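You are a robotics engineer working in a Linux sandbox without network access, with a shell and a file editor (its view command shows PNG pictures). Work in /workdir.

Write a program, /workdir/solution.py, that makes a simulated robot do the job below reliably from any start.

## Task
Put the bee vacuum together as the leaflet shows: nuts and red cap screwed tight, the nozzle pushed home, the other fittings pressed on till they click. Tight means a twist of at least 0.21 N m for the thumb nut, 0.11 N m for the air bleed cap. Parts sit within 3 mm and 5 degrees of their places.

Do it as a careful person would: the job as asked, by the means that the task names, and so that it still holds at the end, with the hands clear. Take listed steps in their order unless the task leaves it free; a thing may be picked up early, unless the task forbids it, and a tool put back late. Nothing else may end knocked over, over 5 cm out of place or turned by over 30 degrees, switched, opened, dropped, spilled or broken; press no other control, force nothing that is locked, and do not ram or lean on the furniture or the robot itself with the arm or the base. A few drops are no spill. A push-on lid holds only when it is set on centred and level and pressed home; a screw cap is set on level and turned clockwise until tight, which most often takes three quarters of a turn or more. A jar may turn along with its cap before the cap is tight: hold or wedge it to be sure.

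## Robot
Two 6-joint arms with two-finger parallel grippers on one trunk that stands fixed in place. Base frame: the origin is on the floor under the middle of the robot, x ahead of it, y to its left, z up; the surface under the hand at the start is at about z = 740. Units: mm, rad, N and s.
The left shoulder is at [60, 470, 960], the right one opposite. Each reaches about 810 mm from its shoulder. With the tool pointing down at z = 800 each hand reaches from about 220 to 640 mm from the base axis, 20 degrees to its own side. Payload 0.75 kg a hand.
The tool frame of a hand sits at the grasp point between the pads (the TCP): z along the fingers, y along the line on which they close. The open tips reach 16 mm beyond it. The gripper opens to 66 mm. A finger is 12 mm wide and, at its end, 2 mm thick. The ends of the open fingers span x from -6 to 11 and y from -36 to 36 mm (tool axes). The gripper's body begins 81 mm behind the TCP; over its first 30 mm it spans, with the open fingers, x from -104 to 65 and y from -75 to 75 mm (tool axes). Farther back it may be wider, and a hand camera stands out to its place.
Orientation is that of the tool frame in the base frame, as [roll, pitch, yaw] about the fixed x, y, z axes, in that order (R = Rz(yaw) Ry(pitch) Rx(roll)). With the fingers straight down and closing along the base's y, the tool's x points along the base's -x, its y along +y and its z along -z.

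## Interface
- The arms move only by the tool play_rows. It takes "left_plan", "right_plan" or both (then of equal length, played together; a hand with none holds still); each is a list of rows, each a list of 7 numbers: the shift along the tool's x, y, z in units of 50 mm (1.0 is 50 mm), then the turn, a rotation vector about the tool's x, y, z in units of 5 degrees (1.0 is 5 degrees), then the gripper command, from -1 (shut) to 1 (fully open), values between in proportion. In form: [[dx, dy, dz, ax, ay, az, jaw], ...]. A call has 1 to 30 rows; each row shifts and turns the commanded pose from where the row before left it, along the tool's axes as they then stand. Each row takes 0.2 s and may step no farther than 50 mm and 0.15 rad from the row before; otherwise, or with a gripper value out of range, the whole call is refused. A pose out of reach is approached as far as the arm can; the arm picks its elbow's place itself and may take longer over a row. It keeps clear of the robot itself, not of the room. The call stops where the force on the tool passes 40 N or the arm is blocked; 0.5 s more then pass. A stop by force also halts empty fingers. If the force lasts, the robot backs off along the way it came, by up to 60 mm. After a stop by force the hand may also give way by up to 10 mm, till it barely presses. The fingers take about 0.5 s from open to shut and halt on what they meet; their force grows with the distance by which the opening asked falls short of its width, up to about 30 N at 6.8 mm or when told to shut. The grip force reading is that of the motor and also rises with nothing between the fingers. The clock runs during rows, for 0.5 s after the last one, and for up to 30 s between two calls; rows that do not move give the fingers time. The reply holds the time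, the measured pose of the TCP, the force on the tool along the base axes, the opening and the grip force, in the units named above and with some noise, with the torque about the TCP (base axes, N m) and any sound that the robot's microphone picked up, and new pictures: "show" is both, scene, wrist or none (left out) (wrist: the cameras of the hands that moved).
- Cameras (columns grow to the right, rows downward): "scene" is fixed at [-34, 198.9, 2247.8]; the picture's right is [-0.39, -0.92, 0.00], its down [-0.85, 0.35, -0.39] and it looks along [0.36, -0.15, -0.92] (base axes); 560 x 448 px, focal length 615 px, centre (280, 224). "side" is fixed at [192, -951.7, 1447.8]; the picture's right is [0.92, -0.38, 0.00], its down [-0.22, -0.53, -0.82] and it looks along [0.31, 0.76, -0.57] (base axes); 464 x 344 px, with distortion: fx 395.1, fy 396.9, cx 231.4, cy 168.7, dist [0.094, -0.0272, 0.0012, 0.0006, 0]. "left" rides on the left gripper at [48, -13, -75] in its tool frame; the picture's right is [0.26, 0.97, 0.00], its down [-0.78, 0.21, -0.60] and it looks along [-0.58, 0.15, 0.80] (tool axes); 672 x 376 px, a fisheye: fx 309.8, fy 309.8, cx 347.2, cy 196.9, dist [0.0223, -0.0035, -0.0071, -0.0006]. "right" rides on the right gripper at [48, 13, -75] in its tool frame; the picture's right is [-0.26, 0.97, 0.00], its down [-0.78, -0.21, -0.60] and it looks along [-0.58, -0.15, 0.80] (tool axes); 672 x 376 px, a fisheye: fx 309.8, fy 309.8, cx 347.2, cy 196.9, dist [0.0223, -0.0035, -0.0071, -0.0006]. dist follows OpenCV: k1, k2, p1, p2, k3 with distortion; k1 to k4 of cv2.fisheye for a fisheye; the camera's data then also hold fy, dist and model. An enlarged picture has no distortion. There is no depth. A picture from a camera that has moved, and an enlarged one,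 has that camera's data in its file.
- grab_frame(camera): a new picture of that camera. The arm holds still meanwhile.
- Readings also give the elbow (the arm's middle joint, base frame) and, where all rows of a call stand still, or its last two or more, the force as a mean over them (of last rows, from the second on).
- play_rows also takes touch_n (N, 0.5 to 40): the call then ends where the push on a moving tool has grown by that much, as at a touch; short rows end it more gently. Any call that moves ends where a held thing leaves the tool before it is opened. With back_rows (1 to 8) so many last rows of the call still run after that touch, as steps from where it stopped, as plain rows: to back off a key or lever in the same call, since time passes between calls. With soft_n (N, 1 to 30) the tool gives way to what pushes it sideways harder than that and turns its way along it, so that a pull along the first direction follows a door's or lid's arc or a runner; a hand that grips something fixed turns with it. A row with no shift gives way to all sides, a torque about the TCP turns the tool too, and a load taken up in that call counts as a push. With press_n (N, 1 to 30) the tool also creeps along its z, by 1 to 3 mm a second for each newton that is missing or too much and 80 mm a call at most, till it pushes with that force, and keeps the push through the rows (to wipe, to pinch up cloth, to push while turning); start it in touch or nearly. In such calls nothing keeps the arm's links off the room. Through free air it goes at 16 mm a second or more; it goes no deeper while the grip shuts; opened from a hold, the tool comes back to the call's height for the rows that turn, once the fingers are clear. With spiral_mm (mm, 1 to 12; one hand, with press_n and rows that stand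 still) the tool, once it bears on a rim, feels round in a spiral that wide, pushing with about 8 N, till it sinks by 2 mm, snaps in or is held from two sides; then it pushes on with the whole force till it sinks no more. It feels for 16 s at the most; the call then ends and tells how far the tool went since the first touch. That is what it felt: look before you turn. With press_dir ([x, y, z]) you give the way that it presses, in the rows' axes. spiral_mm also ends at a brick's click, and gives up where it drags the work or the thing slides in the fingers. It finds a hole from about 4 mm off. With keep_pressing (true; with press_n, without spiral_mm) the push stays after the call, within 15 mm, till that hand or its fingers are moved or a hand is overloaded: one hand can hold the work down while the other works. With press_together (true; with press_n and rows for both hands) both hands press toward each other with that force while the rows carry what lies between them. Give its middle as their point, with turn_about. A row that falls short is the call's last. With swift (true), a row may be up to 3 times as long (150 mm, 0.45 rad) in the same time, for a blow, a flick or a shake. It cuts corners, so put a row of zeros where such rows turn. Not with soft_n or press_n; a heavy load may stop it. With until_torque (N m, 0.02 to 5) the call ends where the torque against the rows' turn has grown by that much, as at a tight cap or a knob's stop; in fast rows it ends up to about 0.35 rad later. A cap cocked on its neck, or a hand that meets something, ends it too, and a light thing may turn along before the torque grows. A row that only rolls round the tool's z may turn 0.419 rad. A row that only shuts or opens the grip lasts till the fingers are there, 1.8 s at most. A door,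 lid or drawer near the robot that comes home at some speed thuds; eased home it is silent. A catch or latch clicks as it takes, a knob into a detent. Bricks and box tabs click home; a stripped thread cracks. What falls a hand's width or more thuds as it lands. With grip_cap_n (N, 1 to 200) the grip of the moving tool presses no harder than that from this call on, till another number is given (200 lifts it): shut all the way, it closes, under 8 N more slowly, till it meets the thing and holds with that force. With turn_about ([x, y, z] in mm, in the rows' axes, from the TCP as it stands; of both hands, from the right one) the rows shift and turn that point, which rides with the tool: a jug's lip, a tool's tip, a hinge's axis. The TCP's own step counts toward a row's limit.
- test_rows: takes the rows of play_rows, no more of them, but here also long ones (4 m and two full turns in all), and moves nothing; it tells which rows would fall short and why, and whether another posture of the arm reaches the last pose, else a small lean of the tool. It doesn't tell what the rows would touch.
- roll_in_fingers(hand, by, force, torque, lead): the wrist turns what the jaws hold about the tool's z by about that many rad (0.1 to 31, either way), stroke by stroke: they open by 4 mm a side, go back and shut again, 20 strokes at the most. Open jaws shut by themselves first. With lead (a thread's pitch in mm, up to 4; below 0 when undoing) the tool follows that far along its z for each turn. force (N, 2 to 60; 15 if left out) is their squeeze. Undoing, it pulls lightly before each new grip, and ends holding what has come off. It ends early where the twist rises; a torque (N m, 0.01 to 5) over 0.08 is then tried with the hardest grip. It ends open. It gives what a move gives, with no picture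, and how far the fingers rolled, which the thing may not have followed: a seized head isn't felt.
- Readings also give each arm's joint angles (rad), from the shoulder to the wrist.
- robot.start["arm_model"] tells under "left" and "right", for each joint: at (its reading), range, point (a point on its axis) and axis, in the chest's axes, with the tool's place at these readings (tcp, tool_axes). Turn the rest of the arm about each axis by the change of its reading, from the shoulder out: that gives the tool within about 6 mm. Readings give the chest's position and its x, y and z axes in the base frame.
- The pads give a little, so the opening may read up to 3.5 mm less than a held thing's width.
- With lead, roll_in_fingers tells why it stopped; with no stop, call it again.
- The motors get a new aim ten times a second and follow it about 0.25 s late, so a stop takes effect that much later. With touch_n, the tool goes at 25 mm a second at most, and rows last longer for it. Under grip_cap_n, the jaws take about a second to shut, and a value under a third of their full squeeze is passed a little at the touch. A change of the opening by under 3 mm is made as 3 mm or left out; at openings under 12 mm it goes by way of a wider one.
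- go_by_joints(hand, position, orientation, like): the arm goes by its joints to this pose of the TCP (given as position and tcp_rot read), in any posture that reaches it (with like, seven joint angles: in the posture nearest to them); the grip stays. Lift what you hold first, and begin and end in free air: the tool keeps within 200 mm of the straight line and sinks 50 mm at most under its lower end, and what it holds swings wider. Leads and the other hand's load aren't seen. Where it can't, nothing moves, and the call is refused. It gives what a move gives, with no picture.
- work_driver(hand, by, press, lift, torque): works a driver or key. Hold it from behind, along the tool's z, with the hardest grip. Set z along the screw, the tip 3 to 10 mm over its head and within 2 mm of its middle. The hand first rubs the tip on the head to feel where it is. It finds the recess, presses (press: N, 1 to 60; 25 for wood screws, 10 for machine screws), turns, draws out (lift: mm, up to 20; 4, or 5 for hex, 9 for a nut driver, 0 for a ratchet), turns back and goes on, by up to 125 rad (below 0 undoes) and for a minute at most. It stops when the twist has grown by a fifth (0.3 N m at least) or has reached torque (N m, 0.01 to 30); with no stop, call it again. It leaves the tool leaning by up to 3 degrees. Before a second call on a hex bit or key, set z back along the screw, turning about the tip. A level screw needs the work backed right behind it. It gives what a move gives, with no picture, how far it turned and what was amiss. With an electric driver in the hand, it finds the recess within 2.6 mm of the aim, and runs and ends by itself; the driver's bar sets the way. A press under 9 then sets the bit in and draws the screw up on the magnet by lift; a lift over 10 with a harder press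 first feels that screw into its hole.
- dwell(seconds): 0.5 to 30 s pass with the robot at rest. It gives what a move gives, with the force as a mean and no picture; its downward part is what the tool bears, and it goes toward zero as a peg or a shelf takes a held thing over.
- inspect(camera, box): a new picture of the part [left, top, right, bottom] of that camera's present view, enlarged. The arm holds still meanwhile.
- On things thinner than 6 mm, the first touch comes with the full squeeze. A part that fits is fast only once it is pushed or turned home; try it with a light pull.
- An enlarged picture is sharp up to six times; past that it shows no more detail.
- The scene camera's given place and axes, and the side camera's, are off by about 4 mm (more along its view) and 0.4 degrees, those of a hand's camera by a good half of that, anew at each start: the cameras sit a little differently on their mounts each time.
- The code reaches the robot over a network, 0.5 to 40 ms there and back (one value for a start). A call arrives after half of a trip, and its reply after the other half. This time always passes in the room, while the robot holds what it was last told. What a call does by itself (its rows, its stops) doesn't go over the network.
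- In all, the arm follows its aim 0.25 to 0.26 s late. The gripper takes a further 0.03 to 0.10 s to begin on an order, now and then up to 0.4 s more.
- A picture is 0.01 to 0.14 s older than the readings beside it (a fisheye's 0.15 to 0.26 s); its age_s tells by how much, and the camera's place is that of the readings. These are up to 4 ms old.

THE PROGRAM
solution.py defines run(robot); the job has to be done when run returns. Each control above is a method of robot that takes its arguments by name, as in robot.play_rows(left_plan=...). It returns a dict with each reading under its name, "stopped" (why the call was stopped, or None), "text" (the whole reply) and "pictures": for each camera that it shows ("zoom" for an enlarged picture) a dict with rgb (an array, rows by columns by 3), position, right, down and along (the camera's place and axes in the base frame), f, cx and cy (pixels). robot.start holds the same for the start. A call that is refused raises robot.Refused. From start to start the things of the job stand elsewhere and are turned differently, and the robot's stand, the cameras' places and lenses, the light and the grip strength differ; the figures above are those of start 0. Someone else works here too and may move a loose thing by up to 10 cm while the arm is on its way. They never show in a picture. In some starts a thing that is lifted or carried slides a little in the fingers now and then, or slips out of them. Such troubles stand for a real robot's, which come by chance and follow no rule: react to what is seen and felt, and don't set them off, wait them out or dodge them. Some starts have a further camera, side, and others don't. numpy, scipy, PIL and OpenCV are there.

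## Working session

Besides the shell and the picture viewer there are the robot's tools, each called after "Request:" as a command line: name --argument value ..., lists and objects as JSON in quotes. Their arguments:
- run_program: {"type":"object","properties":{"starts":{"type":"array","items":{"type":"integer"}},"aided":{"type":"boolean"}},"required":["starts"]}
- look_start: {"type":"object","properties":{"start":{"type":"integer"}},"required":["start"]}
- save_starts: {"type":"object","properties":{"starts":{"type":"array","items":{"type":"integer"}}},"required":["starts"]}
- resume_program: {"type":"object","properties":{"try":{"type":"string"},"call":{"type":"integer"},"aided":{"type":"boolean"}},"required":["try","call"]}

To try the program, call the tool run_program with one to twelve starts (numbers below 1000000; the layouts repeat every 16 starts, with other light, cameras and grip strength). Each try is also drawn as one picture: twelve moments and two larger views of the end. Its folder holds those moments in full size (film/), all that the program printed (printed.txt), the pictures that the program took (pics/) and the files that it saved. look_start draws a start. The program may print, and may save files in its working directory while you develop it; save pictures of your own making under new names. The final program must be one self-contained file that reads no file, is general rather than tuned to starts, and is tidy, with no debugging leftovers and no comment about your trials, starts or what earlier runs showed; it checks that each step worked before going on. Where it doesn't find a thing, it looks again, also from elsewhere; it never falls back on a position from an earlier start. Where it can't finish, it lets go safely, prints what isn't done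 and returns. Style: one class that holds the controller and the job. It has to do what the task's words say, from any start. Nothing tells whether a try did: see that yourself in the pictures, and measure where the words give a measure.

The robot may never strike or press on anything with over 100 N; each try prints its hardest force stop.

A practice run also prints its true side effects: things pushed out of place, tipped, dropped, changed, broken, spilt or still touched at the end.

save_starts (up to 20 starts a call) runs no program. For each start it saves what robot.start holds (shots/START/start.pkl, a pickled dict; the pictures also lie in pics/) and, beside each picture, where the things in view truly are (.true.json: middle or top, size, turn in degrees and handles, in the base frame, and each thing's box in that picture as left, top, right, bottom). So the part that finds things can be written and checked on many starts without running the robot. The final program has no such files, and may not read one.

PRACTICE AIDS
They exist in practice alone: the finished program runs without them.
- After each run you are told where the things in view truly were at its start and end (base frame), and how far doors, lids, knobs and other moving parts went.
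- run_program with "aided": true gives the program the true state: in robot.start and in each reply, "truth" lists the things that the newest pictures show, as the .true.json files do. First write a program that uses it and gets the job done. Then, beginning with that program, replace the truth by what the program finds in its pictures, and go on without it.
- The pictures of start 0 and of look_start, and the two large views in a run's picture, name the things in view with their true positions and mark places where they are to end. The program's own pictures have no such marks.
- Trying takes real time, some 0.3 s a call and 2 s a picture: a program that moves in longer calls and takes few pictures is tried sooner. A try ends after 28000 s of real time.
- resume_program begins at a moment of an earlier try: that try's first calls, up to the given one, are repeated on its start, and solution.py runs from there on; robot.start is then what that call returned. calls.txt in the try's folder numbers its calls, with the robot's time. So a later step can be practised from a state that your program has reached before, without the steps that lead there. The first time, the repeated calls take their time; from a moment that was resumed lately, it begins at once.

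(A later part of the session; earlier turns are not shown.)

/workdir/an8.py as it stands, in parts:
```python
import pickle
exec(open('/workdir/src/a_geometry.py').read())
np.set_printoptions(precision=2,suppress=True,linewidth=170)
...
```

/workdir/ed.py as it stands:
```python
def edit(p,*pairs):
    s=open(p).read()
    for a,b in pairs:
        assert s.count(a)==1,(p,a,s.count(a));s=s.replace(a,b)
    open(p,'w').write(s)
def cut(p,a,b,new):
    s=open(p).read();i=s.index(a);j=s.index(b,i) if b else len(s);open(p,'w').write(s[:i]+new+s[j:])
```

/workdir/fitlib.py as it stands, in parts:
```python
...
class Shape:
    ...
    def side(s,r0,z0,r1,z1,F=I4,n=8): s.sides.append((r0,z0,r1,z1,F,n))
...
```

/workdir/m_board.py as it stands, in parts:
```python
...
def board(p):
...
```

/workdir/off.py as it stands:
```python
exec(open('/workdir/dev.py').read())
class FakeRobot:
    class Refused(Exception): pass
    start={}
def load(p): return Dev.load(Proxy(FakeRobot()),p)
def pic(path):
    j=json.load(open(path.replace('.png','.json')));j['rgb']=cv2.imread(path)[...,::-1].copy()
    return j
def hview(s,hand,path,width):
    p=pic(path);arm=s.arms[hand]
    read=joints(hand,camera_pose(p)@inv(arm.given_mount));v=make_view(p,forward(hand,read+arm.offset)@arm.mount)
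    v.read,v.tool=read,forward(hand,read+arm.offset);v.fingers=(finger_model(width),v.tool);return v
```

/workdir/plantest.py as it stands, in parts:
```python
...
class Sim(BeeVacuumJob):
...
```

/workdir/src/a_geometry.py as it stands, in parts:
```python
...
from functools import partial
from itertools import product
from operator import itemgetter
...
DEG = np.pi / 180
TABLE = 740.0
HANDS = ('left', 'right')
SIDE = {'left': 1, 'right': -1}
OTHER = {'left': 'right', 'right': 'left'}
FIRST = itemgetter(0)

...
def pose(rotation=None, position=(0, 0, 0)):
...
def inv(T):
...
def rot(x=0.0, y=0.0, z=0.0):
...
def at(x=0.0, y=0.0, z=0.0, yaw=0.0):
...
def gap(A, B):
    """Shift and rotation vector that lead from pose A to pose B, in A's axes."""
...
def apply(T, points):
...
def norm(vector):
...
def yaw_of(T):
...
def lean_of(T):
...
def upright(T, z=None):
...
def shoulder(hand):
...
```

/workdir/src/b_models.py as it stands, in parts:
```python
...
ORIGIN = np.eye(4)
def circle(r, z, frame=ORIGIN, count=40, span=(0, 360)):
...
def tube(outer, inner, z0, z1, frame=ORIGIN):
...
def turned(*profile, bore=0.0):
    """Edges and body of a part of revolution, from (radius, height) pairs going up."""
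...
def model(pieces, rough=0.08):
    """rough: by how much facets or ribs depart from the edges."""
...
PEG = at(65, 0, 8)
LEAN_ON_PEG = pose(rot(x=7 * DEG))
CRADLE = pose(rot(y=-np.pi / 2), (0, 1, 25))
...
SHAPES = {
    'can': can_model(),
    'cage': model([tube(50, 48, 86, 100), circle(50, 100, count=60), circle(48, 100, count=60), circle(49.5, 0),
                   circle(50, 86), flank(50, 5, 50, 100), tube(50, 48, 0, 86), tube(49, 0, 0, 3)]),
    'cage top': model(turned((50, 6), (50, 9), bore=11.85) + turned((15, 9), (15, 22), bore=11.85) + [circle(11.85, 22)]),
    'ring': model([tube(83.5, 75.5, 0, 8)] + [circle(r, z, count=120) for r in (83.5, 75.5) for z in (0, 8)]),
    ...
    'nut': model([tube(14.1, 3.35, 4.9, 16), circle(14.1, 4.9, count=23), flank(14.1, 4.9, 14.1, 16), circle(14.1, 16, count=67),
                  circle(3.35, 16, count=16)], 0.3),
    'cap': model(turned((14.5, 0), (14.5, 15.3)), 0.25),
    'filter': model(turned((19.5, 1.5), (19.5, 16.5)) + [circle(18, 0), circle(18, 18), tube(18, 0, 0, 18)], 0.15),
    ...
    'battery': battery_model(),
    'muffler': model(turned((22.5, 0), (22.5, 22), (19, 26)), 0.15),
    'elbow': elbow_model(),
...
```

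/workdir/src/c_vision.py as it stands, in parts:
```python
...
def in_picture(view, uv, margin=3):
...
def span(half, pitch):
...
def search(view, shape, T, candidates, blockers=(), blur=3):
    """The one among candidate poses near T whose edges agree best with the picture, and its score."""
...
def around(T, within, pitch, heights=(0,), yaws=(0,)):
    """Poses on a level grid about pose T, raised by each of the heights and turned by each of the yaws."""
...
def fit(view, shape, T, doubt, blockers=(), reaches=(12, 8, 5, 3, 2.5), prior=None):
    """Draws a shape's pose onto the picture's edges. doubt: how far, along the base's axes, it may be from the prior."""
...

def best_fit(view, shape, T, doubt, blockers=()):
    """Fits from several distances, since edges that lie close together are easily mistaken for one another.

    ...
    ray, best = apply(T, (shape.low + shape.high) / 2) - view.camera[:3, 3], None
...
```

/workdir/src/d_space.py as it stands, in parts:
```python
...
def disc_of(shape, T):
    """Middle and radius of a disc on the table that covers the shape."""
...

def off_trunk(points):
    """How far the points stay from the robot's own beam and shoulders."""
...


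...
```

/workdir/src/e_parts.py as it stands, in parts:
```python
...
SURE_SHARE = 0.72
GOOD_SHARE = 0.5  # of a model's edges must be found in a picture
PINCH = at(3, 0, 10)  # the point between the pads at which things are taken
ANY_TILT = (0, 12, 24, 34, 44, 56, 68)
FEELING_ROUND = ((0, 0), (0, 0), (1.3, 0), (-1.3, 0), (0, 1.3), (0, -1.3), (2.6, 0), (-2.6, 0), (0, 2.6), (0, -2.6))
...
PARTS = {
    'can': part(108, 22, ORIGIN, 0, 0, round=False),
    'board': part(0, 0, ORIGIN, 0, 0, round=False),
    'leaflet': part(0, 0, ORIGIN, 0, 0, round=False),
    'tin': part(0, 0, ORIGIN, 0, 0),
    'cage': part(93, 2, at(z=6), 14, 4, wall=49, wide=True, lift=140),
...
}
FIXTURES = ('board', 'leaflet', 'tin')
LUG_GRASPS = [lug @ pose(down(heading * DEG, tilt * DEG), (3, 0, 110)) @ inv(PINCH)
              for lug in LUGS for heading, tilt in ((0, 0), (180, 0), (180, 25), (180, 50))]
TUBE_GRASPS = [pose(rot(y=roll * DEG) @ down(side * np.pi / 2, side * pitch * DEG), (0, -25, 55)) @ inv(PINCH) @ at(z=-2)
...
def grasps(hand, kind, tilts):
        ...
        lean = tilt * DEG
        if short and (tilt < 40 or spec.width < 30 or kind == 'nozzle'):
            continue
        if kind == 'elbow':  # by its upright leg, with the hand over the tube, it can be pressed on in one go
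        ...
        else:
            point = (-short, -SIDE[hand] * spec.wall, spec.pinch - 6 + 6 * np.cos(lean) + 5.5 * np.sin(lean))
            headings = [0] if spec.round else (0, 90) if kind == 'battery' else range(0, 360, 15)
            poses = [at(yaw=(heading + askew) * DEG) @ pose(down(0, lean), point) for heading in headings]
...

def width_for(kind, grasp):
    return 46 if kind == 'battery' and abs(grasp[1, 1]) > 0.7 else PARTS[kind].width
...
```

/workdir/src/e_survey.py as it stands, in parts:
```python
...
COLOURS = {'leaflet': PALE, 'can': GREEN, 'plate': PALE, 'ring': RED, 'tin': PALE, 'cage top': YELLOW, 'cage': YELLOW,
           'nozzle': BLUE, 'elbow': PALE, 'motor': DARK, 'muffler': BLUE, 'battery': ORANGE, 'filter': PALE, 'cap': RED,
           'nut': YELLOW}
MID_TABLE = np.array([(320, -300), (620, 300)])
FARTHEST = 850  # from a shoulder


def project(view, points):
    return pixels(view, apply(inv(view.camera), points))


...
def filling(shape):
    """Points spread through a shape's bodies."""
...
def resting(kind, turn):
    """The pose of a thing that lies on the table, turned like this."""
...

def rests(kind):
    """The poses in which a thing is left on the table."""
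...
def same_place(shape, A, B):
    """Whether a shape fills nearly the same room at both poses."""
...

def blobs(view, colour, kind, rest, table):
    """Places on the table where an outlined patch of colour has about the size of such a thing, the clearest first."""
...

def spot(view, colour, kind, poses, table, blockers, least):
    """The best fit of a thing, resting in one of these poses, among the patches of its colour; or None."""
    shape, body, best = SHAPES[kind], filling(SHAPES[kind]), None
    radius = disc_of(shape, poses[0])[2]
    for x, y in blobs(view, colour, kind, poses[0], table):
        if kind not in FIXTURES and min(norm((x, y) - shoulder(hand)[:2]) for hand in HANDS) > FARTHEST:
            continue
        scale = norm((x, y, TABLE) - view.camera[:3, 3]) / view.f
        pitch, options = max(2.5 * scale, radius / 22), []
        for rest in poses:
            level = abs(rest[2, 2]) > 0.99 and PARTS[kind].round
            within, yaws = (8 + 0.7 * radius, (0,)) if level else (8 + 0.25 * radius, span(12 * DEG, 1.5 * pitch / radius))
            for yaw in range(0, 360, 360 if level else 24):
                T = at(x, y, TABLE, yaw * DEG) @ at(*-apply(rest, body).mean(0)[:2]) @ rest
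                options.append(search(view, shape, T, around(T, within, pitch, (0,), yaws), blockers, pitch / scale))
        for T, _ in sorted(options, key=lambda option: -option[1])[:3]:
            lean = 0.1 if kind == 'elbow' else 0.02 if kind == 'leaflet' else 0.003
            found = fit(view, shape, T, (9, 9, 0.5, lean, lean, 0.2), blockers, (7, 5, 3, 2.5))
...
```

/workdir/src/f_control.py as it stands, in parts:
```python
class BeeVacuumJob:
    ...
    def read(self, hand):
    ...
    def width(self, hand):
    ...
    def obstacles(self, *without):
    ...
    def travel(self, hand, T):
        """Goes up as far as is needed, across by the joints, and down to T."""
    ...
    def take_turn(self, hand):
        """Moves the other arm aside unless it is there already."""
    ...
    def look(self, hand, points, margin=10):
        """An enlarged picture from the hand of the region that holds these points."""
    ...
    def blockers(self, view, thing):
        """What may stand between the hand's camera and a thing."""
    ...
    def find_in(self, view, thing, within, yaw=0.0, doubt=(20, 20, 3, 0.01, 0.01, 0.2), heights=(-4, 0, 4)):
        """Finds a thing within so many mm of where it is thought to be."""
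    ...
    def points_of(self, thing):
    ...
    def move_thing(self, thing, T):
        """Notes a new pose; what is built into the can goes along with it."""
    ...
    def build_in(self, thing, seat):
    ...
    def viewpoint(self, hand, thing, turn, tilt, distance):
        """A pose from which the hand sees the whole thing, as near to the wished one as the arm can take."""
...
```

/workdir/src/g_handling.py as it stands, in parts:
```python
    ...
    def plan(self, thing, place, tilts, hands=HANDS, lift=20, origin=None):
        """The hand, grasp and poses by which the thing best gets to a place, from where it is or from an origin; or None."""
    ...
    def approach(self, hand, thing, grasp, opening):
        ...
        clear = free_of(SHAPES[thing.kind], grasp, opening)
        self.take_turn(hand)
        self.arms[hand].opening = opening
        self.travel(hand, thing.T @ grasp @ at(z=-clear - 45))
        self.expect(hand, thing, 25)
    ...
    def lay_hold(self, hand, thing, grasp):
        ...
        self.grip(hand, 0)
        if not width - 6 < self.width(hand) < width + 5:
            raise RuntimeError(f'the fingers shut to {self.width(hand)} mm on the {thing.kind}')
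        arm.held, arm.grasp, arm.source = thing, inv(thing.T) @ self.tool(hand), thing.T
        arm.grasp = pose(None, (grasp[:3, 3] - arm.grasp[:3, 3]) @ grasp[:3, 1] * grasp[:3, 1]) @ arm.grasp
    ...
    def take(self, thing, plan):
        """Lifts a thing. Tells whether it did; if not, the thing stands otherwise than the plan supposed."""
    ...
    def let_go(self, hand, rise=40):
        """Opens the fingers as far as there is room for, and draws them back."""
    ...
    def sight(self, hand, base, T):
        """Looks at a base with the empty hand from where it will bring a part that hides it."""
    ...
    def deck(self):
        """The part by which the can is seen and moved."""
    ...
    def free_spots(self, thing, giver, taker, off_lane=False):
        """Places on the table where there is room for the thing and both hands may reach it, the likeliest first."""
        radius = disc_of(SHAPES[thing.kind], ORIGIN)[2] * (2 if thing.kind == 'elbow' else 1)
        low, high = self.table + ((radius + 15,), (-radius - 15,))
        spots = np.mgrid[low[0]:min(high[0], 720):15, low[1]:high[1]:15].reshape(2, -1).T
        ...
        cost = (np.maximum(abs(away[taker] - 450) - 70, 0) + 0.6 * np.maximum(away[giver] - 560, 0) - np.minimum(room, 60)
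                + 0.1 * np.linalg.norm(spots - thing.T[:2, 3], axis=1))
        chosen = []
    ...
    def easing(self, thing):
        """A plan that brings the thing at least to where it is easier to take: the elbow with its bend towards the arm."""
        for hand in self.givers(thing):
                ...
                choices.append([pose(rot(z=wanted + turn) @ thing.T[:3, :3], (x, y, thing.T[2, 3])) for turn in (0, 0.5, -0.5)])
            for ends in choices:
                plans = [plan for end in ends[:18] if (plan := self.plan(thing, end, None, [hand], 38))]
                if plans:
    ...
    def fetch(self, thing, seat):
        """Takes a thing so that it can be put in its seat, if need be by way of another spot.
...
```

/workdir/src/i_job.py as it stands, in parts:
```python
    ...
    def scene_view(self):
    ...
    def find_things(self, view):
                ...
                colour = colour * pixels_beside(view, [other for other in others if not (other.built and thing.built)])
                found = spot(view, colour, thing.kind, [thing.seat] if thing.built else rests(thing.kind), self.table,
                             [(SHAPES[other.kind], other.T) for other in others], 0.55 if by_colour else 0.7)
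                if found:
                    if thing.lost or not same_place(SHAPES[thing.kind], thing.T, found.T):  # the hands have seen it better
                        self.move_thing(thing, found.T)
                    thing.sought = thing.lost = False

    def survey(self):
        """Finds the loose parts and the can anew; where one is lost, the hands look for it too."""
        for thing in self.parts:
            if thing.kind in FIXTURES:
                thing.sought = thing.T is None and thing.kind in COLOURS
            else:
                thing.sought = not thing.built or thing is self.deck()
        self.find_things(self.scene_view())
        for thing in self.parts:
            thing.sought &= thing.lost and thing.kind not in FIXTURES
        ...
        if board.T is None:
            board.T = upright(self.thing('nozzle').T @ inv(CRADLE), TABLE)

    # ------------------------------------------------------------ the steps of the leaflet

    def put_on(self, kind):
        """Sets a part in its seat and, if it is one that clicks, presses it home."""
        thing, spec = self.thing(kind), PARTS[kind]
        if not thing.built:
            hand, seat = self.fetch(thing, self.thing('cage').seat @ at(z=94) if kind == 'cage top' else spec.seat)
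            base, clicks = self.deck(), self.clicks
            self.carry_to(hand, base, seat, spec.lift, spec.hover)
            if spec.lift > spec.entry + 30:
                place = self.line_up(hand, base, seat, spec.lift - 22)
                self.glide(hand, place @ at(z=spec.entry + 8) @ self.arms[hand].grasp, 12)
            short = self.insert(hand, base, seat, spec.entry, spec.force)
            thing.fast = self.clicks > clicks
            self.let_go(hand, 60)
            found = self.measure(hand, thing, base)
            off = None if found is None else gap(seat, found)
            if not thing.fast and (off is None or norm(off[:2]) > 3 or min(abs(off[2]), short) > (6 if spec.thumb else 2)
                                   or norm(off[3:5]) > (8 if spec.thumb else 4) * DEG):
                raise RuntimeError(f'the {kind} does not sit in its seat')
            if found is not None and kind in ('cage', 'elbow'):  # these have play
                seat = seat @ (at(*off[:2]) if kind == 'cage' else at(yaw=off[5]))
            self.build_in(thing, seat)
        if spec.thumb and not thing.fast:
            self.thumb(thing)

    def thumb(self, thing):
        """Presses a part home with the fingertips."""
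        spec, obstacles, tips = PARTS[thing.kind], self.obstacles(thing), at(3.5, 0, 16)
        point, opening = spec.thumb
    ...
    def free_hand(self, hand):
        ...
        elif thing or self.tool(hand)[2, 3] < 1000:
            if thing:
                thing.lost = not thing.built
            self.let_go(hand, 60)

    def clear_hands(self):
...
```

View /workdir/runs/074_start11/film.png

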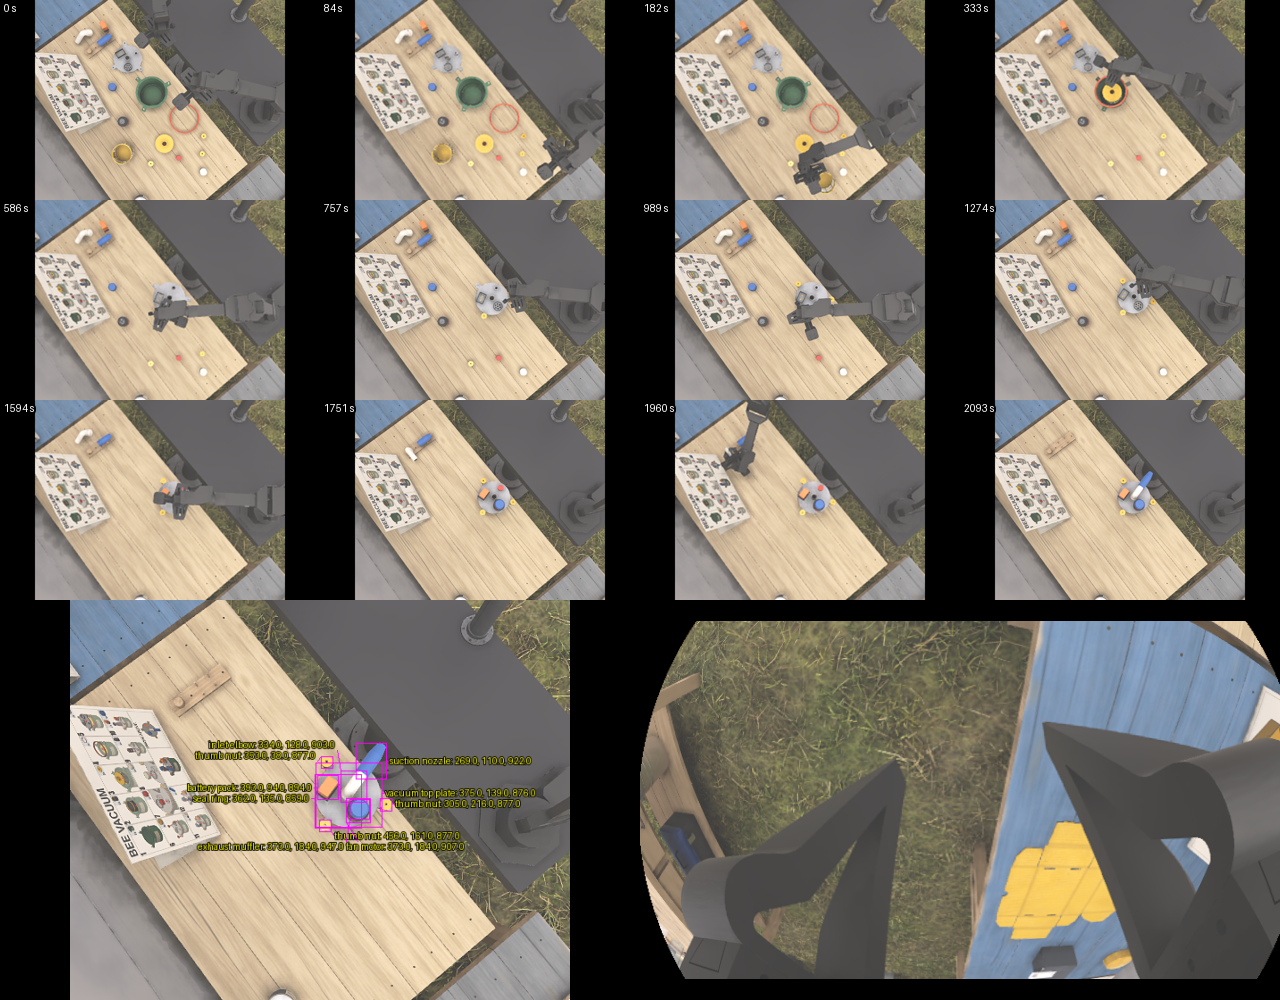

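```bash
cd /workdir && cp -r src src_0010 && python - <<'E'
from ed import *
edit('src/b_models.py',
('''                  circle(3.35, 16, count=16)], 0.3),''','''                  circle(3.35, 16, count=16), circle(3.35, 0, count=16), tube(6, 3.35, 0, 5)], 0.3),'''),
('''    'cap': model(turned((14.5, 0), (14.5, 15.3)), 0.25),''','''    'cap': model(turned((14.5, 0), (14.5, 15.3)) + [circle(11.5, 0)], 0.25),'''),
('''(19, 26)), 0.15),''','''(19, 26)) + [circle(17.6, 0)], 0.15),'''))
s=open('src/e_survey.py').read()
a=s.index('def rests(kind):');b=s.index('def blobs(view')
s=s[:a]+'''def rests(kind, toppled=False):
    """The poses in which a thing is left on the table, and if asked for, those in which it may end after a fall."""
    if kind == 'elbow':
        turns = rot(x=37 * DEG), rot(x=18 * DEG), rot(y=99 * DEG), rot(y=-99 * DEG)
        return [resting(kind, turn) for turn in turns] + [at(z=PEG[2, 3] + 1) @ LEAN_ON_PEG]
    return [CRADLE if kind == 'nozzle' else ORIGIN] + [resting(kind, turn) for turn in TOPPLED.get(kind, ()) if toppled]


def still_there(view, kind, T, blockers):
    shape = SHAPES[kind]
    near, _ = search(view, shape, T, around(T, 10, 1.5), blockers)
    return fit(view, shape, near, (5, 5, 0.5, 0.02, 0.02, 0.05), blockers, (5, 3, 2.5)).share > 0.62


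def fits_at(view, kind, poses, x, y, blockers, count=3):
    """The likeliest fits of a thing whose middle is about at x and y and which rests in one of these poses."""
    shape, options = SHAPES[kind], []
    radius, scale = disc_of(shape, poses[0])[2], norm((x, y, TABLE) - view.camera[:3, 3]) / view.f
    pitch = max(2.5 * scale, radius / 22, 0.8)
    for rest in poses:
        level = abs(rest[2, 2]) > 0.99 and PARTS[kind].round
        within, yaws = (8 + 0.7 * radius, (0,)) if level else (8 + 0.25 * radius, span(12 * DEG, 1.5 * pitch / radius))
        starts = [at(x, y, TABLE, yaw * DEG) @ at(*-apply(rest, filling(shape)).mean(0)[:2]) @ rest
                  for yaw in range(0, 360, 360 if level else 24)]
        options += sorted((search(view, shape, T, around(T, within, pitch, (0,), yaws), blockers, pitch / scale) for T in starts),
                          key=SECOND)[-4:]
    lean, reach = 0.1 if kind == 'elbow' else 0.02 if kind == 'leaflet' else 0.003, max(7, 2 * pitch / scale)
    return [fit(view, shape, T, (9, 9, 0.5, lean, lean, 0.2), blockers, (reach, 5, 3, 2.5))
            for T, _ in sorted(options, key=SECOND, reverse=True)[:count]]


'''+s[b:]
a=s.index('def spot(view')
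s=s[:a]+'''def spot(view, colour, kind, poses, table, blockers, least):
    """The best fit of a thing, resting in one of these poses, among the patches of its colour; or None."""
    body, best = filling(SHAPES[kind]), None
    for x, y in blobs(view, colour, kind, poses[0], table):
        if kind not in FIXTURES and min(norm((x, y) - shoulder(hand)[:2]) for hand in HANDS) > FARTHEST:
            continue
        for found in fits_at(view, kind, poses, x, y, blockers):
            uv = project(view, apply(found.T, body))
            uv = uv[in_picture(view, uv)].astype(int)
            found.colour = colour[uv[:, 1], uv[:, 0]].sum() / len(body)
            found.quality = found.share + 0.4 * found.colour
            if found.colour > 0.2 and found.share > least and (best is None or found.quality > best.quality):
                best = found
        if best and best.quality > 1.15:
            break
    return best
'''
s=s.replace('''FARTHEST = 850  # from a shoulder
''','''FARTHEST = 850  # from a shoulder
ON_SIDE, UPSIDE_DOWN = rot(y=-90 * DEG), rot(y=180 * DEG)
TOPPLED = {**dict.fromkeys(('cage', 'filter', 'nozzle'), [ON_SIDE]), 'battery': [ON_SIDE, rot(x=90 * DEG), UPSIDE_DOWN],
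           **dict.fromkeys(('nut', 'cap', 'motor', 'muffler'), [ON_SIDE, UPSIDE_DOWN])}
''')
open('src/e_survey.py','w').write(s)
edit('src/a_geometry.py',('FIRST = itemgetter(0)','FIRST, SECOND = itemgetter(0), itemgetter(1)'))
edit('src/e_parts.py',
('ANY_TILT = (0, 12, 24, 34, 44, 56, 68)','ANY_TILT = (0, 12, 24, 34, 44, 56, 68, 136)  # the last one takes a thing that stands on its head'),
("""        if short and (tilt < 40 or spec.width < 30 or kind == 'nozzle'):
""","""        if (short and (not 40 < tilt < 90 or spec.width < 30 or kind == 'nozzle')) or (tilt > 90 and kind not in CAN_FLIP):
"""),
("""            point = (-short, -SIDE[hand] * spec.wall, spec.pinch - 6 + 6 * np.cos(lean) + 5.5 * np.sin(lean))
""","""            height = spec.pinch - 6 + 6 * abs(np.cos(lean)) + 5.5 * np.sin(lean)
            point = (-short, -SIDE[hand] * spec.wall, height if tilt < 90 else SHAPES[kind].high[2] - height)
"""),
("""FIXTURES = ('board', 'leaflet', 'tin')
""","""FIXTURES = ('board', 'leaflet', 'tin')
CAN_FLIP = ('nut', 'cap', 'motor', 'muffler', 'battery')
"""),
('''def width_for(kind''','''def sits(kind, seat, T, short=np.inf):
    """Whether a part at pose T is in its seat, or ready to be pressed home. short: by how much the hand fell short of that."""
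    spec, off = PARTS[kind], inv(seat) @ T
    return (norm(off[:2, 3]) < 3 and min(abs(off[2, 3]), short) < (6 if spec.thumb else 2)
            and lean_of(off) < (8 if spec.thumb else 4) * DEG and (spec.round or abs(np.sin(yaw_of(off))) < 0.1))


def width_for(kind'''))
edit('src/e_survey.py',("dict.fromkeys(('nut', 'cap', 'motor', 'muffler'), [ON_SIDE, UPSIDE_DOWN])}","dict.fromkeys(('nut', 'cap', 'motor', 'muffler'), [ON_SIDE, UPSIDE_DOWN])}"))
edit('src/g_handling.py',
("""        radius = disc_of(SHAPES[thing.kind], ORIGIN)[2] * (2 if thing.kind == 'elbow' else 1)
""","""        radius = disc_of(SHAPES[thing.kind], ORIGIN)[2] * (2 if thing.kind == 'elbow' or lean_of(thing.T) > 2.5 else 1)
"""),
("""                + 0.1 * np.linalg.norm(spots - thing.T[:2, 3], axis=1))""",
"""                + 0.1 * np.linalg.norm(spots - thing.T[:2, 3], axis=1) + 0.6 * np.maximum(low[0] + 50 - spots[:, 0], 0))"""),
('''        """A plan that brings the thing at least to where it is easier to take: the elbow with its bend towards the arm."""''',
'''        """A plan that brings the thing at least to where it is easier to take.

        The elbow is laid with its bend towards the arm, and what stands on its head is laid on its side."""'''),
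("""            for ends in choices:
""","""            for x, y in self.free_spots(thing, hand, hand)[:6] if lean_of(thing.T) > 2.5 else ():
                across = np.arctan2(*((x, y) - shoulder(hand)[:2])[::-1]) + np.pi / 2
                choices.append([at(x, y, TABLE, across + turn) @ resting(thing.kind, ON_SIDE) for turn in (0, np.pi)])
            for ends in choices:
"""),
("""        if not width - 6 < self.width(hand) < width + 5:
""","""        if not width - 6 < self.width(hand) < width + 5:
            thing.lost = on_table(thing)
"""))
edit('src/d_space.py',('''def off_trunk(points):''','''def on_table(thing):
    return not thing.built and apply(thing.T, SHAPES[thing.kind].points)[:, 2].min() < TABLE + 15


def off_trunk(points):'''))
edit('src/i_job.py',
("""                found = spot(view, colour, thing.kind, [thing.seat] if thing.built else rests(thing.kind), self.table,
""","""                poses = [thing.seat] if thing.built else rests(thing.kind, thing.lost and thing.T is not None)
                found = spot(view, colour, thing.kind, poses, self.table,
"""),
("""                    if thing.lost or not same_place(SHAPES[thing.kind], thing.T, found.T):  # the hands have seen it better
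                        self.move_thing(thing, found.T)
""","""                    self.move_thing(thing, found.T)
"""),
('''        """Finds the loose parts and the can anew; where one is lost, the hands look for it too."""
        for thing in self.parts:
            if thing.kind in FIXTURES:
                thing.sought = thing.T is None and thing.kind in COLOURS
            else:
                thing.sought = not thing.built or thing is self.deck()
        self.find_things(self.scene_view())
''','''        """Finds the loose parts and the can, unless they are still where they were; the hands look for what stays lost."""
        view, astray = self.scene_view(), [thing for thing in self.things if thing.lost and not thing.built]
        for thing in self.parts:
            if thing.kind in FIXTURES or thing.T is None:
                thing.sought = thing.T is None and thing.kind in COLOURS
            elif thing.lost:
                thing.sought = not thing.built or thing is self.deck()
            else:
                thing.sought = ((on_table(thing) or thing is self.deck())
                                and not still_there(view, thing.kind, thing.T, self.obstacles(thing)))
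        self.find_things(view)
'''),
("""            board.T = upright(self.thing('nozzle').T @ inv(CRADLE), TABLE)
""","""            board.T = upright(self.thing('nozzle').T @ inv(CRADLE), TABLE)
        for thing in astray:
            self.see_how_it_lies(thing)

    def see_how_it_lies(self, thing):
        \"\"\"Looks from near by which way up a thing is.\"\"\"
        poses, middle = rests(thing.kind, True), apply(thing.T, filling(SHAPES[thing.kind])).mean(0)
        hand = min(HANDS, key=lambda hand: norm(middle - shoulder(hand)))
        T = self.viewpoint(hand, thing, 0, 0.2, 190)
        if len(poses) > 1 and T is not None:
            self.sight(hand, None, T)
            view = self.look(hand, self.points_of(thing), 20)
            found = max(fits_at(view, thing.kind, poses, *middle[:2], self.blockers(view, thing), 16), key=evidence)
            if found.share > GOOD_SHARE:
                thing.T = found.T
""".replace("self.sight(hand, None, T)","self.take_turn(hand)\n            self.arms[hand].opening = 66\n            self.travel(hand, T)")),
("""        thing, spec = self.thing(kind), PARTS[kind]
        if not thing.built:
            hand, seat = self.fetch(thing, self.thing('cage').seat @ at(z=94) if kind == 'cage top' else spec.seat)
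""","""        thing, spec = self.thing(kind), PARTS[kind]
        seat = self.thing('cage').seat @ at(z=94) if kind == 'cage top' else spec.seat
        if not thing.built and sits(kind, self.thing('can').T @ seat, thing.T):
            self.build_in(thing, seat)
        if not thing.built:
            hand, seat = self.fetch(thing, seat)
"""),
("""            off = None if found is None else gap(seat, found)
            if not thing.fast and (off is None or norm(off[:2]) > 3 or min(abs(off[2]), short) > (6 if spec.thumb else 2)
                                   or norm(off[3:5]) > (8 if spec.thumb else 4) * DEG):
""","""            if not thing.fast and (found is None or not sits(kind, seat, found, short)):
"""),
("""  # these have play
""","""  # these have play
                off = gap(seat, found)
"""),
("""            if thing:
                thing.lost = not thing.built
            self.let_go(hand, 60)
""","""            self.let_go(hand, 60)
            if thing and not thing.built:
                thing.lost = not self.fell_on_can(hand, thing)

    def fell_on_can(self, hand, thing):
        \"\"\"Looks whether a thing that has slipped from the hand lies on the can below it.\"\"\"
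        spec = PARTS[thing.kind]
        if norm(thing.T[:2, 3] - self.thing('can').T[:2, 3]) > 130:
            return False
        thing.T = pose(thing.T[:3, :3], (*thing.T[:2, 3], TABLE + spec.seat[2, 3] + 5))
        found = self.find_in(self.look(hand, self.points_of(thing), 25), thing, 20, 0 if spec.round else 0.2,
                             (10, 10, 8, 0.15, 0.15, 0.2), span(9, 3))
        thing.T = found.T
        return found.share > SURE_SHARE and found.count > 40
"""))
edit('src/c_vision.py',('''def best_fit(view''','''def evidence(found):
    """The edge points that bear a fit out, less twice those that don't."""
    return found.count * (3 - 2 / max(found.share, 0.1))


def best_fit(view'''))
E
cat svtest.py; cat plantest.py; cat lay.py | head -30
```

```text
"""offline: the integrated survey on saved tiles, against the truth"""
exec(open('/workdir/off.py').read())
FILES=sorted(glob.glob('/workdir/runs/*/surv.pkl'))
want=[int(a) for a in sys.argv[1:]]
for f in FILES:
    st=int(f.split('start')[1].split('/')[0]);n=st%16
    if want and n not in want: continue
    s=BeeVacuumJob.__new__(BeeVacuumJob);s.parts=[Record(kind=k,T=None,seat=ORIGIN,built=k=='can',fast=False,lost=True,sought=False) for k in(*COLOURS,'nut','nut','board')]
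    s.table=None;s.arms={h:Record(held=None,grasp=None) for h in HANDS};s.scene_shift=np.zeros(3)
    w,tiles,truth=pickle.load(open(f,'rb'));p=stitch(w,tiles,3);s.scene_view=lambda:make_view(p,camera_pose(p));s.hand_views=lambda:iter(());t0=time.time()
    try: s.survey()
    except RuntimeError as e: print('  ',e)
    pickle.dump((s.parts,s.table),open(f'/tmp/sv{n}.pkl','wb'))
    truth=truth if isinstance(truth,list) else sum(truth.values(),[])
    out=[]
    for th in s.things:
        ts=[t for t in truth if NAMES.get(t['name'])==th.kind]
        if not ts: continue
        c=apply(th.T,CENTRE[th.kind]);t=min(ts,key=lambda t:norm(c-t['centre']));d=norm(c-t['centre'])
        if d>17: out.append(f"{th.kind} at {c[:2].round()} true {t['centre']}")
    print(st,n,'%.0fs'%(time.time()-t0),s.table.round().tolist(),[th.kind for th in s.parts if th.T is None],out,flush=True)
    cv2.imwrite(f'/tmp/sv{n}.jpg',p['rgb'][...,::-1])
"""offline: survey from saved tiles (or truth), then the planner with ideal moves"""
exec(open('/workdir/off.py').read())
FILES=sorted(glob.glob('/workdir/runs/*/surv.pkl'))
class Sim(BeeVacuumJob):
    def __init__(s,n):
        s.log=[];s.parts=[Record(kind=k,T=None,seat=ORIGIN,built=k=='can',fast=False,lost=True,sought=False) for k in(*COLOURS,'nut','nut','board')]
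        s.table=None;s.arms={h:Record(held=None,grasp=None) for h in HANDS};s.scene_shift=np.zeros(3)
        f=[f for f in FILES if int(f.split('start')[1].split('/')[0])%16==n];cache=f'/tmp/sv{n}.pkl'
        if f and not os.path.exists(cache):
            w,tiles,truth=pickle.load(open(f[0],'rb'));p=stitch(w,tiles,3);s.scene_view=lambda:make_view(p,camera_pose(p));s.survey();pickle.dump((s.parts,s.table),open(cache,'wb'))
        if f: s.parts,s.table=pickle.load(open(cache,'rb'));return
        t=json.load(open(glob.glob(f'/workdir/shots/{n}/pics/*scene.true.json')[0]));t=t if isinstance(t,list) else t.get('things',t)
        for x in t:
            if x['name'] in NAMES:
                th=next(th for th in s.parts if th.kind==NAMES[x['name']] and th.T is None);th.T=true_pose(x);th.lost=False
        nz=s.thing('nozzle').T;s.thing('board').T=upright(nz@inv(CRADLE),TABLE);c=apply(nz,(0,0,45));s.table=np.array([(c[0]-200,c[1]-200),(c[0]+500,c[1]+1040)])
        s.log.append('missing:%s'%[th.kind for th in s.parts if th.T is None])
    def sight(s,*a): pass
    def take(s,h,th,g): s.last=(h[0].upper(),round(np.arccos(-(th.T@g)[2,2])/DEG));s.arms[h].held=th;s.arms[h].grasp=g
    def set_down(s,h,end):
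        th=s.arms[h].held;s.arms[h].held=None;s.log.append('[%s%d %s>%d,%d]'%(*s.last,th.kind,*end[:2,3]));th.T=end@(LEAN_ON_PEG if th.kind=='elbow' and lean_of(end)<.2 else ORIGIN)
    def approach(s,h,can,g,o): s.last=(h,g)
    def grip(s,*a): pass
    def goal(s,h): return s.thing('can').T@s.last[1]
    def haul(s,h,path): s.q=path[-1];s.log.append('pull'+h[0])
    def tool(s,h): return forward(h,s.q)
    def let_go(s,*a): pass
    def expect(s,*a): pass
    def go(s):
        nuts=[t for t in s.parts if t.kind=='nut']
        for k in('cage','cage top','ring','can','plate',0,1,2,'cap','filter','motor','battery','muffler','elbow','nozzle'):
            if k=='can': s.bring_can();continue
            th=s.thing(k) if isinstance(k,str) else min((n for n in nuts if not n.built),key=lambda n:norm(n.T[:3,3]-shoulder('left')))
            if th.T is None: continue
            h,seat=s.fetch(th,PARTS[k].seat if isinstance(k,str) else LUGS[k]@PLATE_TOP);s.arms[h].held=None;s.build_in(th,seat);s.log.append('%s%s%d'%(th.kind[:2]+th.kind[-1],*s.last)+('/%d'%(np.arccos(-(s.thing('can').T@seat@s.arms[h].grasp)[2,2])/DEG) if k in('elbow','nozzle') else ''))
for n in [int(a) for a in sys.argv[1:]] or range(16):
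    s=Sim(n);t0=time.time()
    try: s.go()
    except RuntimeError as e: s.log.append('FAIL '+str(e))
    print(n,'%.0fs'%(time.time()-t0),*s.log,flush=True)
import sys;sys.argv=['x','99'] if 0 else sys.argv
src=open('/workdir/plantest.py').read().split("for n in [int(a)")[0];exec(src)
import cv2
ims=[]
for n in range(16):
    s=Sim(n);im=np.full((400,700,3),255,np.uint8)
    P=lambda p:(int(350-p[1]*0.42),int(400-(p[0]-50)*0.42))
    cv2.rectangle(im,P(s.table[0]),P(s.table[1]),(0,120,200),1)
    for h in HANDS:
        for r in(600,700): cv2.circle(im,P(shoulder(h)),int(r*.42),(200,200,200),1)
    for t in s.things:
        hull=hull_of(s.points_of(t))[:,0];cv2.polylines(im,[np.array([P(p) for p in hull])],True,(0,0,0),1);cv2.putText(im,t.kind[:3]+t.kind[-1],P(t.T[:2,3]),0,.4,(0,0,255),1)
    cv2.circle(im,P(SITE[:2,3]),int(109*.42),(0,160,0),1);cv2.putText(im,str(n),(5,20),0,.7,(255,0,0),2);ims.append(im)
cv2.imwrite('/tmp/lay.png',np.vstack([np.hstack(ims[i:i+4]) for i in range(0,16,4)])[:, :])
```

```bash
cd /workdir && python - <<'E'
from ed import *
edit('plantest.py',("def take(s,h,th,g): s.last=(h[0].upper(),round(np.arccos(-(th.T@g)[2,2])/DEG));s.arms[h].held=th;s.arms[h].grasp=g",
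"troubles=[]\n    def take(s,th,p): h,g,th.T=p.hand,p.grasp,p.start;s.last=(h[0].upper(),round(np.arccos(-(th.T@g)[2,2])/DEG));s.arms[h].held=th;s.arms[h].grasp=g;return True"),
("s.last=(h,g)\n","s.last=(h,g);return True\n"))
E
cat > toptest.py <<'E'
exec(open('/workdir/plantest.py').read().split("for n in [int(a)")[0])
rng=np.random.default_rng(1)
for kind in ('nut','cap','filter','motor','battery','muffler','cage','nozzle'):
  for i,rest in enumerate(rests(kind,True)[1:]):
    for k in range(2):
      s=Sim(5);order=['cage','cage top','ring','plate','nut','cap','filter','motor','battery','muffler','elbow','nozzle'];s.move_thing(s.thing('can'),SITE)
      for t in s.things:
        if t.kind in order[:order.index(kind)]: s.build_in(t,PARTS[t.kind].seat)
      th=s.thing(kind);xy=((470,330),(430,-170))[k] if kind!='nozzle' else ((330,-120),(500,-170))[k]
      if kind=='cage': xy=((489,317),(600,-220))[k]
      th.T=at(*xy,TABLE,rng.uniform(0,6.28))@rest;t0=time.time()
      try: s.fetch(th,PARTS[kind].seat if kind!='nut' else LUGS[0]@PLATE_TOP);r=s.last
      except RuntimeError as e: r='FAIL'
      print(kind,i,xy,'%.0fs'%(time.time()-t0),*s.log,r,flush=True)
E
(timeout 500 python svtest.py > /tmp/sv.txt 2>&1; timeout 300 python plantest.py 0 1 2 3 > /tmp/p1.txt 2>&1) & timeout 400 python toptest.py; wait; cat /tmp/sv.txt /tmp/p1.txt
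```

```text
nut 0 (470, 330) 1s [L34 nut>467,335] ('L', 0)
nut 0 (430, -170) 1s [R46 nut>302,-39] ('L', 0)
nut 1 (470, 330) 6s [L44 nut>466,334] FAIL
nut 1 (430, -170) 3s [R44 nut>436,-160] [R34 nut>302,-39] ('L', 0)
cap 0 (470, 330) 3s FAIL
cap 0 (430, -170) 1s [R46 cap>302,-39] ('L', 0)
cap 1 (470, 330) 6s [L44 cap>467,334] FAIL
cap 1 (430, -170) 2s [R44 cap>437,-160] [R34 cap>302,-39] ('L', 0)
filter 0 (470, 330) 2s [L34 filter>442,370] ('L', 0)
filter 0 (430, -170) 2s [R48 filter>262,-4] ('L', 0)
motor 0 (470, 330) 3s [L46 motor>465,332] ('L', 0)
motor 0 (430, -170) 2s [R37 motor>255,-12] ('L', 0)
motor 1 (470, 330) 15s [L44 motor>477,329] FAIL
motor 1 (430, -170) 10s [R44 motor>432,-135] [R53 motor>255,-12] ('L', 0)
battery 0 (470, 330) 6s [L26 battery>435,378] ('L', 0)
battery 0 (430, -170) 4s [R22 battery>240,-71] ('L', 0)
battery 1 (470, 330) 5s [L22 battery>465,333] ('L', 0)
battery 1 (430, -170) 4s [R26 battery>300,-41] ('L', 0)
battery 2 (470, 330) 22s [L44 battery>463,330] FAIL
battery 2 (430, -170) 17s [R44 battery>433,-134] [R22 battery>255,-11] ('L', 0)
muffler 0 (470, 330) 3s [L46 muffler>430,358] ('L', 0)
muffler 0 (430, -170) 2s [R46 muffler>265,-1] ('L', 0)
muffler 1 (470, 330) 15s [L44 muffler>468,335] FAIL
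muffler 1 (430, -170) 9s [R44 muffler>423,-144] [R48 muffler>265,-1] ('L', 0)
cage 0 (489, 317) 2s [L54 cage>503,370] ('L', 0)
cage 0 (600, -220) 0s FAIL
nozzle 0 (330, -120) 0s ('R', 7)
nozzle 0 (500, -170) 0s ('R', 14)
16 0 8s [[257.0, -673.0], [955.0, 575.0]] [] []
17 1 33s [[267.0, -771.0], [955.0, 461.0]] ['tin'] []
18 2 8s [[265.0, -529.0], [954.0, 704.0]] ['tin'] []
19 3 8s [[239.0, -826.0], [960.0, 413.0]] [] []
21 5 11s [[153.0, -489.0], [915.0, 778.0]] [] []
22 6 8s [[182.0, -637.0], [866.0, 603.0]] [] []
23 7 9s [[203.0, -739.0], [897.0, 507.0]] [] []
24 8 10s [[251.0, -784.0], [957.0, 463.0]] [] []
25 9 10s [[217.0, -474.0], [907.0, 759.0]] [] []
26 10 9s [[213.0, -669.0], [903.0, 601.0]] [] []
27 11 7s [[271.0, -578.0], [969.0, 665.0]] [] []
29 13 8s [[205.0, -695.0], [900.0, 555.0]] [] []
0 18s [L34 cage>366,-158] caeR0 capL24 rigL0 pullr pleR34 nutL0 nutL0 nutL0 capL0 firL0 [R0 motor>298,-76] morL12 [L44 battery>553,313] bayL0 [R12 muffler>294,-20] murL0 [R5 elbow>552,-477] elwR47/40 noeR7/24
1 21s [R44 cage>377,-705] caeR0 [L12 cage top>332,-75] capR0 rigR0 [L0 filter>451,388] [L0 nut>506,308] [L0 nut>521,248] pullr pleR34 nutL0 nutL0 nutL0 [L34 cap>551,323] capL0 firL0 [R0 motor>309,-83] morL12 bayR34 [R12 muffler>304,-73] murL12 [R9 elbow>563,-577] elwR47/40 noeR7/24
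2 8s caeL24 capL12 rigL0 pulll pleR34 nutL0 nutL0 [L12 nut>579,460] nutL0 capL0 firL0 [R56 motor>307,-21] morL0 bayR34 [R0 muffler>302,-26] murL0 [R7 elbow>558,-334] elwR47/40 noeR7/24
3 17s [R44 cage>574,-386] caeR0 [L24 cage top>304,-131] capR0 rigR0 [L0 cap>538,328] [L0 nut>493,282] [L0 nut>523,237] [L0 nut>493,372] pullr pleR34 nutL0 nutL0 nutL0 capL0 firL0 [R0 motor>281,-64] morL0 bayR34 [R24 muffler>321,-38] murL0 [R8 elbow>562,-631] elwR47/40 noeR7/24
```

```bash
cd /workdir && python - <<'E'
from ed import *
edit('src/e_parts.py',
('ANY_TILT = (0, 12, 24, 34, 44, 56, 68, 136)  # the last one takes a thing that stands on its head','ANY_TILT = (0, 12, 24, 34, 44, 56, 68, 90, 136)  # the last two take things that have toppled'),
("not 40 < tilt < 90 or","not 40 < tilt < 80 or"),("(tilt > 90 and kind not in CAN_FLIP)","(tilt > 80 and kind not in TOPPLED)"),
("height if tilt < 90 else","height if tilt < 100 else"),
("CAN_FLIP = ('nut', 'cap', 'motor', 'muffler', 'battery')\n","""ON_SIDE, UPSIDE_DOWN = rot(y=-90 * DEG), rot(y=180 * DEG)
TOPPLED = {**dict.fromkeys(('cage', 'filter', 'nozzle'), [ON_SIDE]), 'battery': [ON_SIDE, rot(x=90 * DEG), UPSIDE_DOWN],
           **dict.fromkeys(('nut', 'cap', 'motor', 'muffler'), [ON_SIDE, UPSIDE_DOWN])}
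"""))
cut('src/e_survey.py','ON_SIDE, UPSIDE_DOWN =','\n\ndef project','')
edit('src/g_handling.py',
("""            for x, y in self.free_spots(thing, hand, hand)[:6] if lean_of(thing.T) > 2.5 else ():
                across = np.arctan2(*((x, y) - shoulder(hand)[:2])[::-1]) + np.pi / 2
                choices.append([at(x, y, TABLE, across + turn) @ resting(thing.kind, ON_SIDE) for turn in (0, np.pi)])
""","""            for x, y in self.free_spots(thing, hand, hand)[:8] if toppled(thing) else ():
                outward, rest = np.arctan2(*((x, y) - shoulder(hand)[:2])[::-1]), resting(thing.kind, ON_SIDE)
                ends = [at(x, y, TABLE, outward + turn * DEG) @ rest for turn in (0, 45, -45, 90, -90)]
                choices.append(end for end in ends if self.plan(thing, at(x, y, TABLE, outward), None, [hand], 20, end))
"""),
("for end in ends[:18] if","for end in islice(ends, 18) if"),
("thing.kind == 'elbow' or lean_of(thing.T) > 2.5 else 1","thing.kind == 'elbow' or toppled(thing) else 1"),
("and what stands on its head is laid on its side.","and what has toppled is laid so that it can be stood up."))
edit('src/a_geometry.py',('import product','import islice, product'))
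edit('src/e_parts.py',('def sits(','''def toppled(thing):
    return thing.kind in TOPPLED and thing.kind != 'nozzle' and lean_of(thing.T) > 1


def sits('''))
E
sed -n 1,16p src/e_survey.py; (timeout 300 python plantest.py 4 5 6 7 8 9 10 11 12 13 14 15 > /tmp/p1.txt 2>&1) & timeout 300 python toptest.py | grep -E "FAIL|Err|rror| 1 | 2 |cap 0|cage"; wait; cat /tmp/p1.txt | sed "s/missing:\['leaflet', 'tin'\] //"
```

```text
# ---------------------------------------------------------------- finding things anywhere on the table

# Red over green and blue over green, then the least and the most brightness: logarithms, against the table's wood.
GREEN, RED, ORANGE = (-0.27, 0.0, -1.2, 0.1), (0.33, -0.01, -0.8, 0.3), (0.24, -0.19, -0.6, 0.4)
YELLOW, BLUE = (-0.01, -0.27, -0.8, 0.5), (-0.3, 0.45, -0.8, 0.3)
PALE, DARK = (-0.07, 0.14, -0.35, 0.8), (-0.07, 0.15, -1.6, -0.25)
COLOURS = {'leaflet': PALE, 'can': GREEN, 'plate': PALE, 'ring': RED, 'tin': PALE, 'cage top': YELLOW, 'cage': YELLOW,
           'nozzle': BLUE, 'elbow': PALE, 'motor': DARK, 'muffler': BLUE, 'battery': ORANGE, 'filter': PALE, 'cap': RED,
           'nut': YELLOW}
MID_TABLE = np.array([(320, -300), (620, 300)])
FARTHEST = 850  # from a shoulder


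def project(view, points):
nut 1 (470, 330) 5s [L44 nut>511,364] [L46 nut>511,364] ('L', 0)
nut 1 (430, -170) 3s [R44 nut>436,-160] [R34 nut>301,-40] ('L', 0)
cap 0 (470, 330) 5s [L0 cap>467,334] [L46 cap>467,334] ('L', 0)
cap 0 (430, -170) 1s [R46 cap>302,-40] ('L', 0)
cap 1 (470, 330) 5s [L44 cap>512,364] [L46 cap>512,364] ('L', 0)
cap 1 (430, -170) 3s [R44 cap>437,-160] [R34 cap>302,-40] ('L', 0)
motor 1 (470, 330) 10s [L44 motor>477,329] [L37 motor>477,329] ('L', 0)
motor 1 (430, -170) 11s [R44 motor>432,-135] [R53 motor>282,-45] ('L', 0)
battery 1 (470, 330) 5s [L22 battery>463,330] ('L', 0)
battery 1 (430, -170) 4s [R26 battery>283,-44] ('L', 0)
battery 2 (470, 330) 12s [L44 battery>508,360] [L34 battery>553,390] ('L', 0)
battery 2 (430, -170) 8s FAIL
muffler 1 (470, 330) 10s [L44 muffler>468,335] [L37 muffler>438,380] ('L', 0)
muffler 1 (430, -170) 9s [R44 muffler>423,-144] [R48 muffler>258,-24] ('L', 0)
cage 0 (489, 317) 1s [L54 cage>268,660] ('L', 0)
cage 0 (600, -220) 1s FAIL
4 15s [L44 cage>450,21] caeR12 capL24 rigL24 [L0 nut>534,270] pullr pleR34 nutL0 nutL0 [L12 nut>474,390] nutL0 capL0 firL0 [R24 motor>292,-16] morL0 bayR34 [R0 muffler>287,-66] murL0 [R7 elbow>560,-535] elwR47/40 noeR7/24
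5 9s caeL0 capL0 rigL0 [L0 nut>467,380] pulll pleR34 nutL0 nutL0 [L12 nut>542,305] nutL0 capL0 firL0 morL34 bayR34 [R0 muffler>265,-1] murL0 [R7 elbow>510,-288] elwR47/40 noeR7/24
6 22s caeL24 capL24 rigL0 [L0 nut>541,276] pulll [R0 plate>306,-107] pleL12 nutL0 nutL0 nutL0 capL0 firL0 [R0 motor>269,-10] morL0 [R12 battery>269,-9] bayL0 [R0 muffler>309,-29] murL0 [R38 elbow>472,-440] elwR47/40 noeR0/24
7 17s [L0 cage>418,15] caeR0 [L12 cage top>448,60] capR24 rigR0 [L0 nut>502,445] pullr pleR34 nutL0 nutL0 nutL0 capL0 firL0 [R12 motor>320,-37] morL0 [R12 battery>320,-36] bayL0 [R0 muffler>330,-41] murL0 [R37 elbow>502,-541] elwR47/40 noeR0/24
8 17s [R56 cage>585,-479] caeR0 [L12 cage top>315,-59] capR0 rigR0 [L0 filter>480,360] pullr pleR34 nutL0 nutL0 nutL0 [L12 cap>550,295] capL0 firL0 [R0 motor>292,-82] morL12 bayR34 [R0 muffler>288,-71] murL12 [R22 elbow>556,-587] elwR47/40 noeR7/24
9 6s caeL0 capL12 rigL0 pulll pleL34 nutL0 nutL0 nutL0 capL0 firL0 morL24 bayL12 [R0 muffler>269,-61] murL0 [R0 elbow>433,-108] [R24 elbow>514,-278] elwR39/32 noeR7/24
10 18s caeL24 capL24 rigL0 [L12 nut>541,274] pulll pleR34 nutL0 nutL0 nutL0 capL0 firL12 [R0 motor>269,-12] morL0 [R24 battery>270,-11] bayL0 [R0 muffler>325,-31] murL0 [R4 elbow>509,-474] elwR47/40 noeR0/24
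11 10s [L56 cage>455,387] caeL0 capL12 rigL0 pulll pleR34 nutL0 nutL0 [L24 nut>554,306] nutL0 capL0 firL0 [L44 motor>552,304] morL0 bayR34 [R12 muffler>308,-75] murL12 [R5 elbow>569,-383] elwR47/40 noeR7/24
12 16s [L34 cage>265,-138] caeR0 capL24 rigL0 pulll pleR34 nutL0 nutL0 nutL0 capL0 firL0 [R24 motor>317,-41] morL0 [R12 battery>317,-41] bayL0 [R12 muffler>312,-31] murL0 [R31 elbow>510,-485] elwR47/40 noeR0/24
13 13s [L34 cage>269,-165] caeR0 capL24 rigL0 [L0 nut>533,264] pulll pleR34 nutL0 nutL0 nutL0 capL0 firL0 [R24 motor>306,-38] morL0 bayR34 [R0 muffler>242,-42] murL0 [R23 elbow>504,-496] elwR39/31 noeR0/24
14 12s [L24 cage>365,-8] caeR0 [L34 cage top>365,-8] capR0 rigR24 [L24 nut>449,450] pullr pleR34 nutL0 nutL0 nutL0 capL0 firL0 [R44 motor>342,-46] morL12 bayR34 [R12 muffler>337,-96] murL12 [R7 elbow>610,-535] elwR47/40 noeR7/24
15 17s [L56 cage>315,-203] caeR0 [L0 ring>573,399] [L0 filter>419,410] [L12 nut>519,240] [L0 nut>414,330] pullr capL12 rigL0 pleR34 nutL0 nutL0 nutL0 capL0 firL0 morL24 bayR34 [R24 muffler>287,-66] murL0 [R37 elbow>560,-535] elwR47/40 noeR7/24
```

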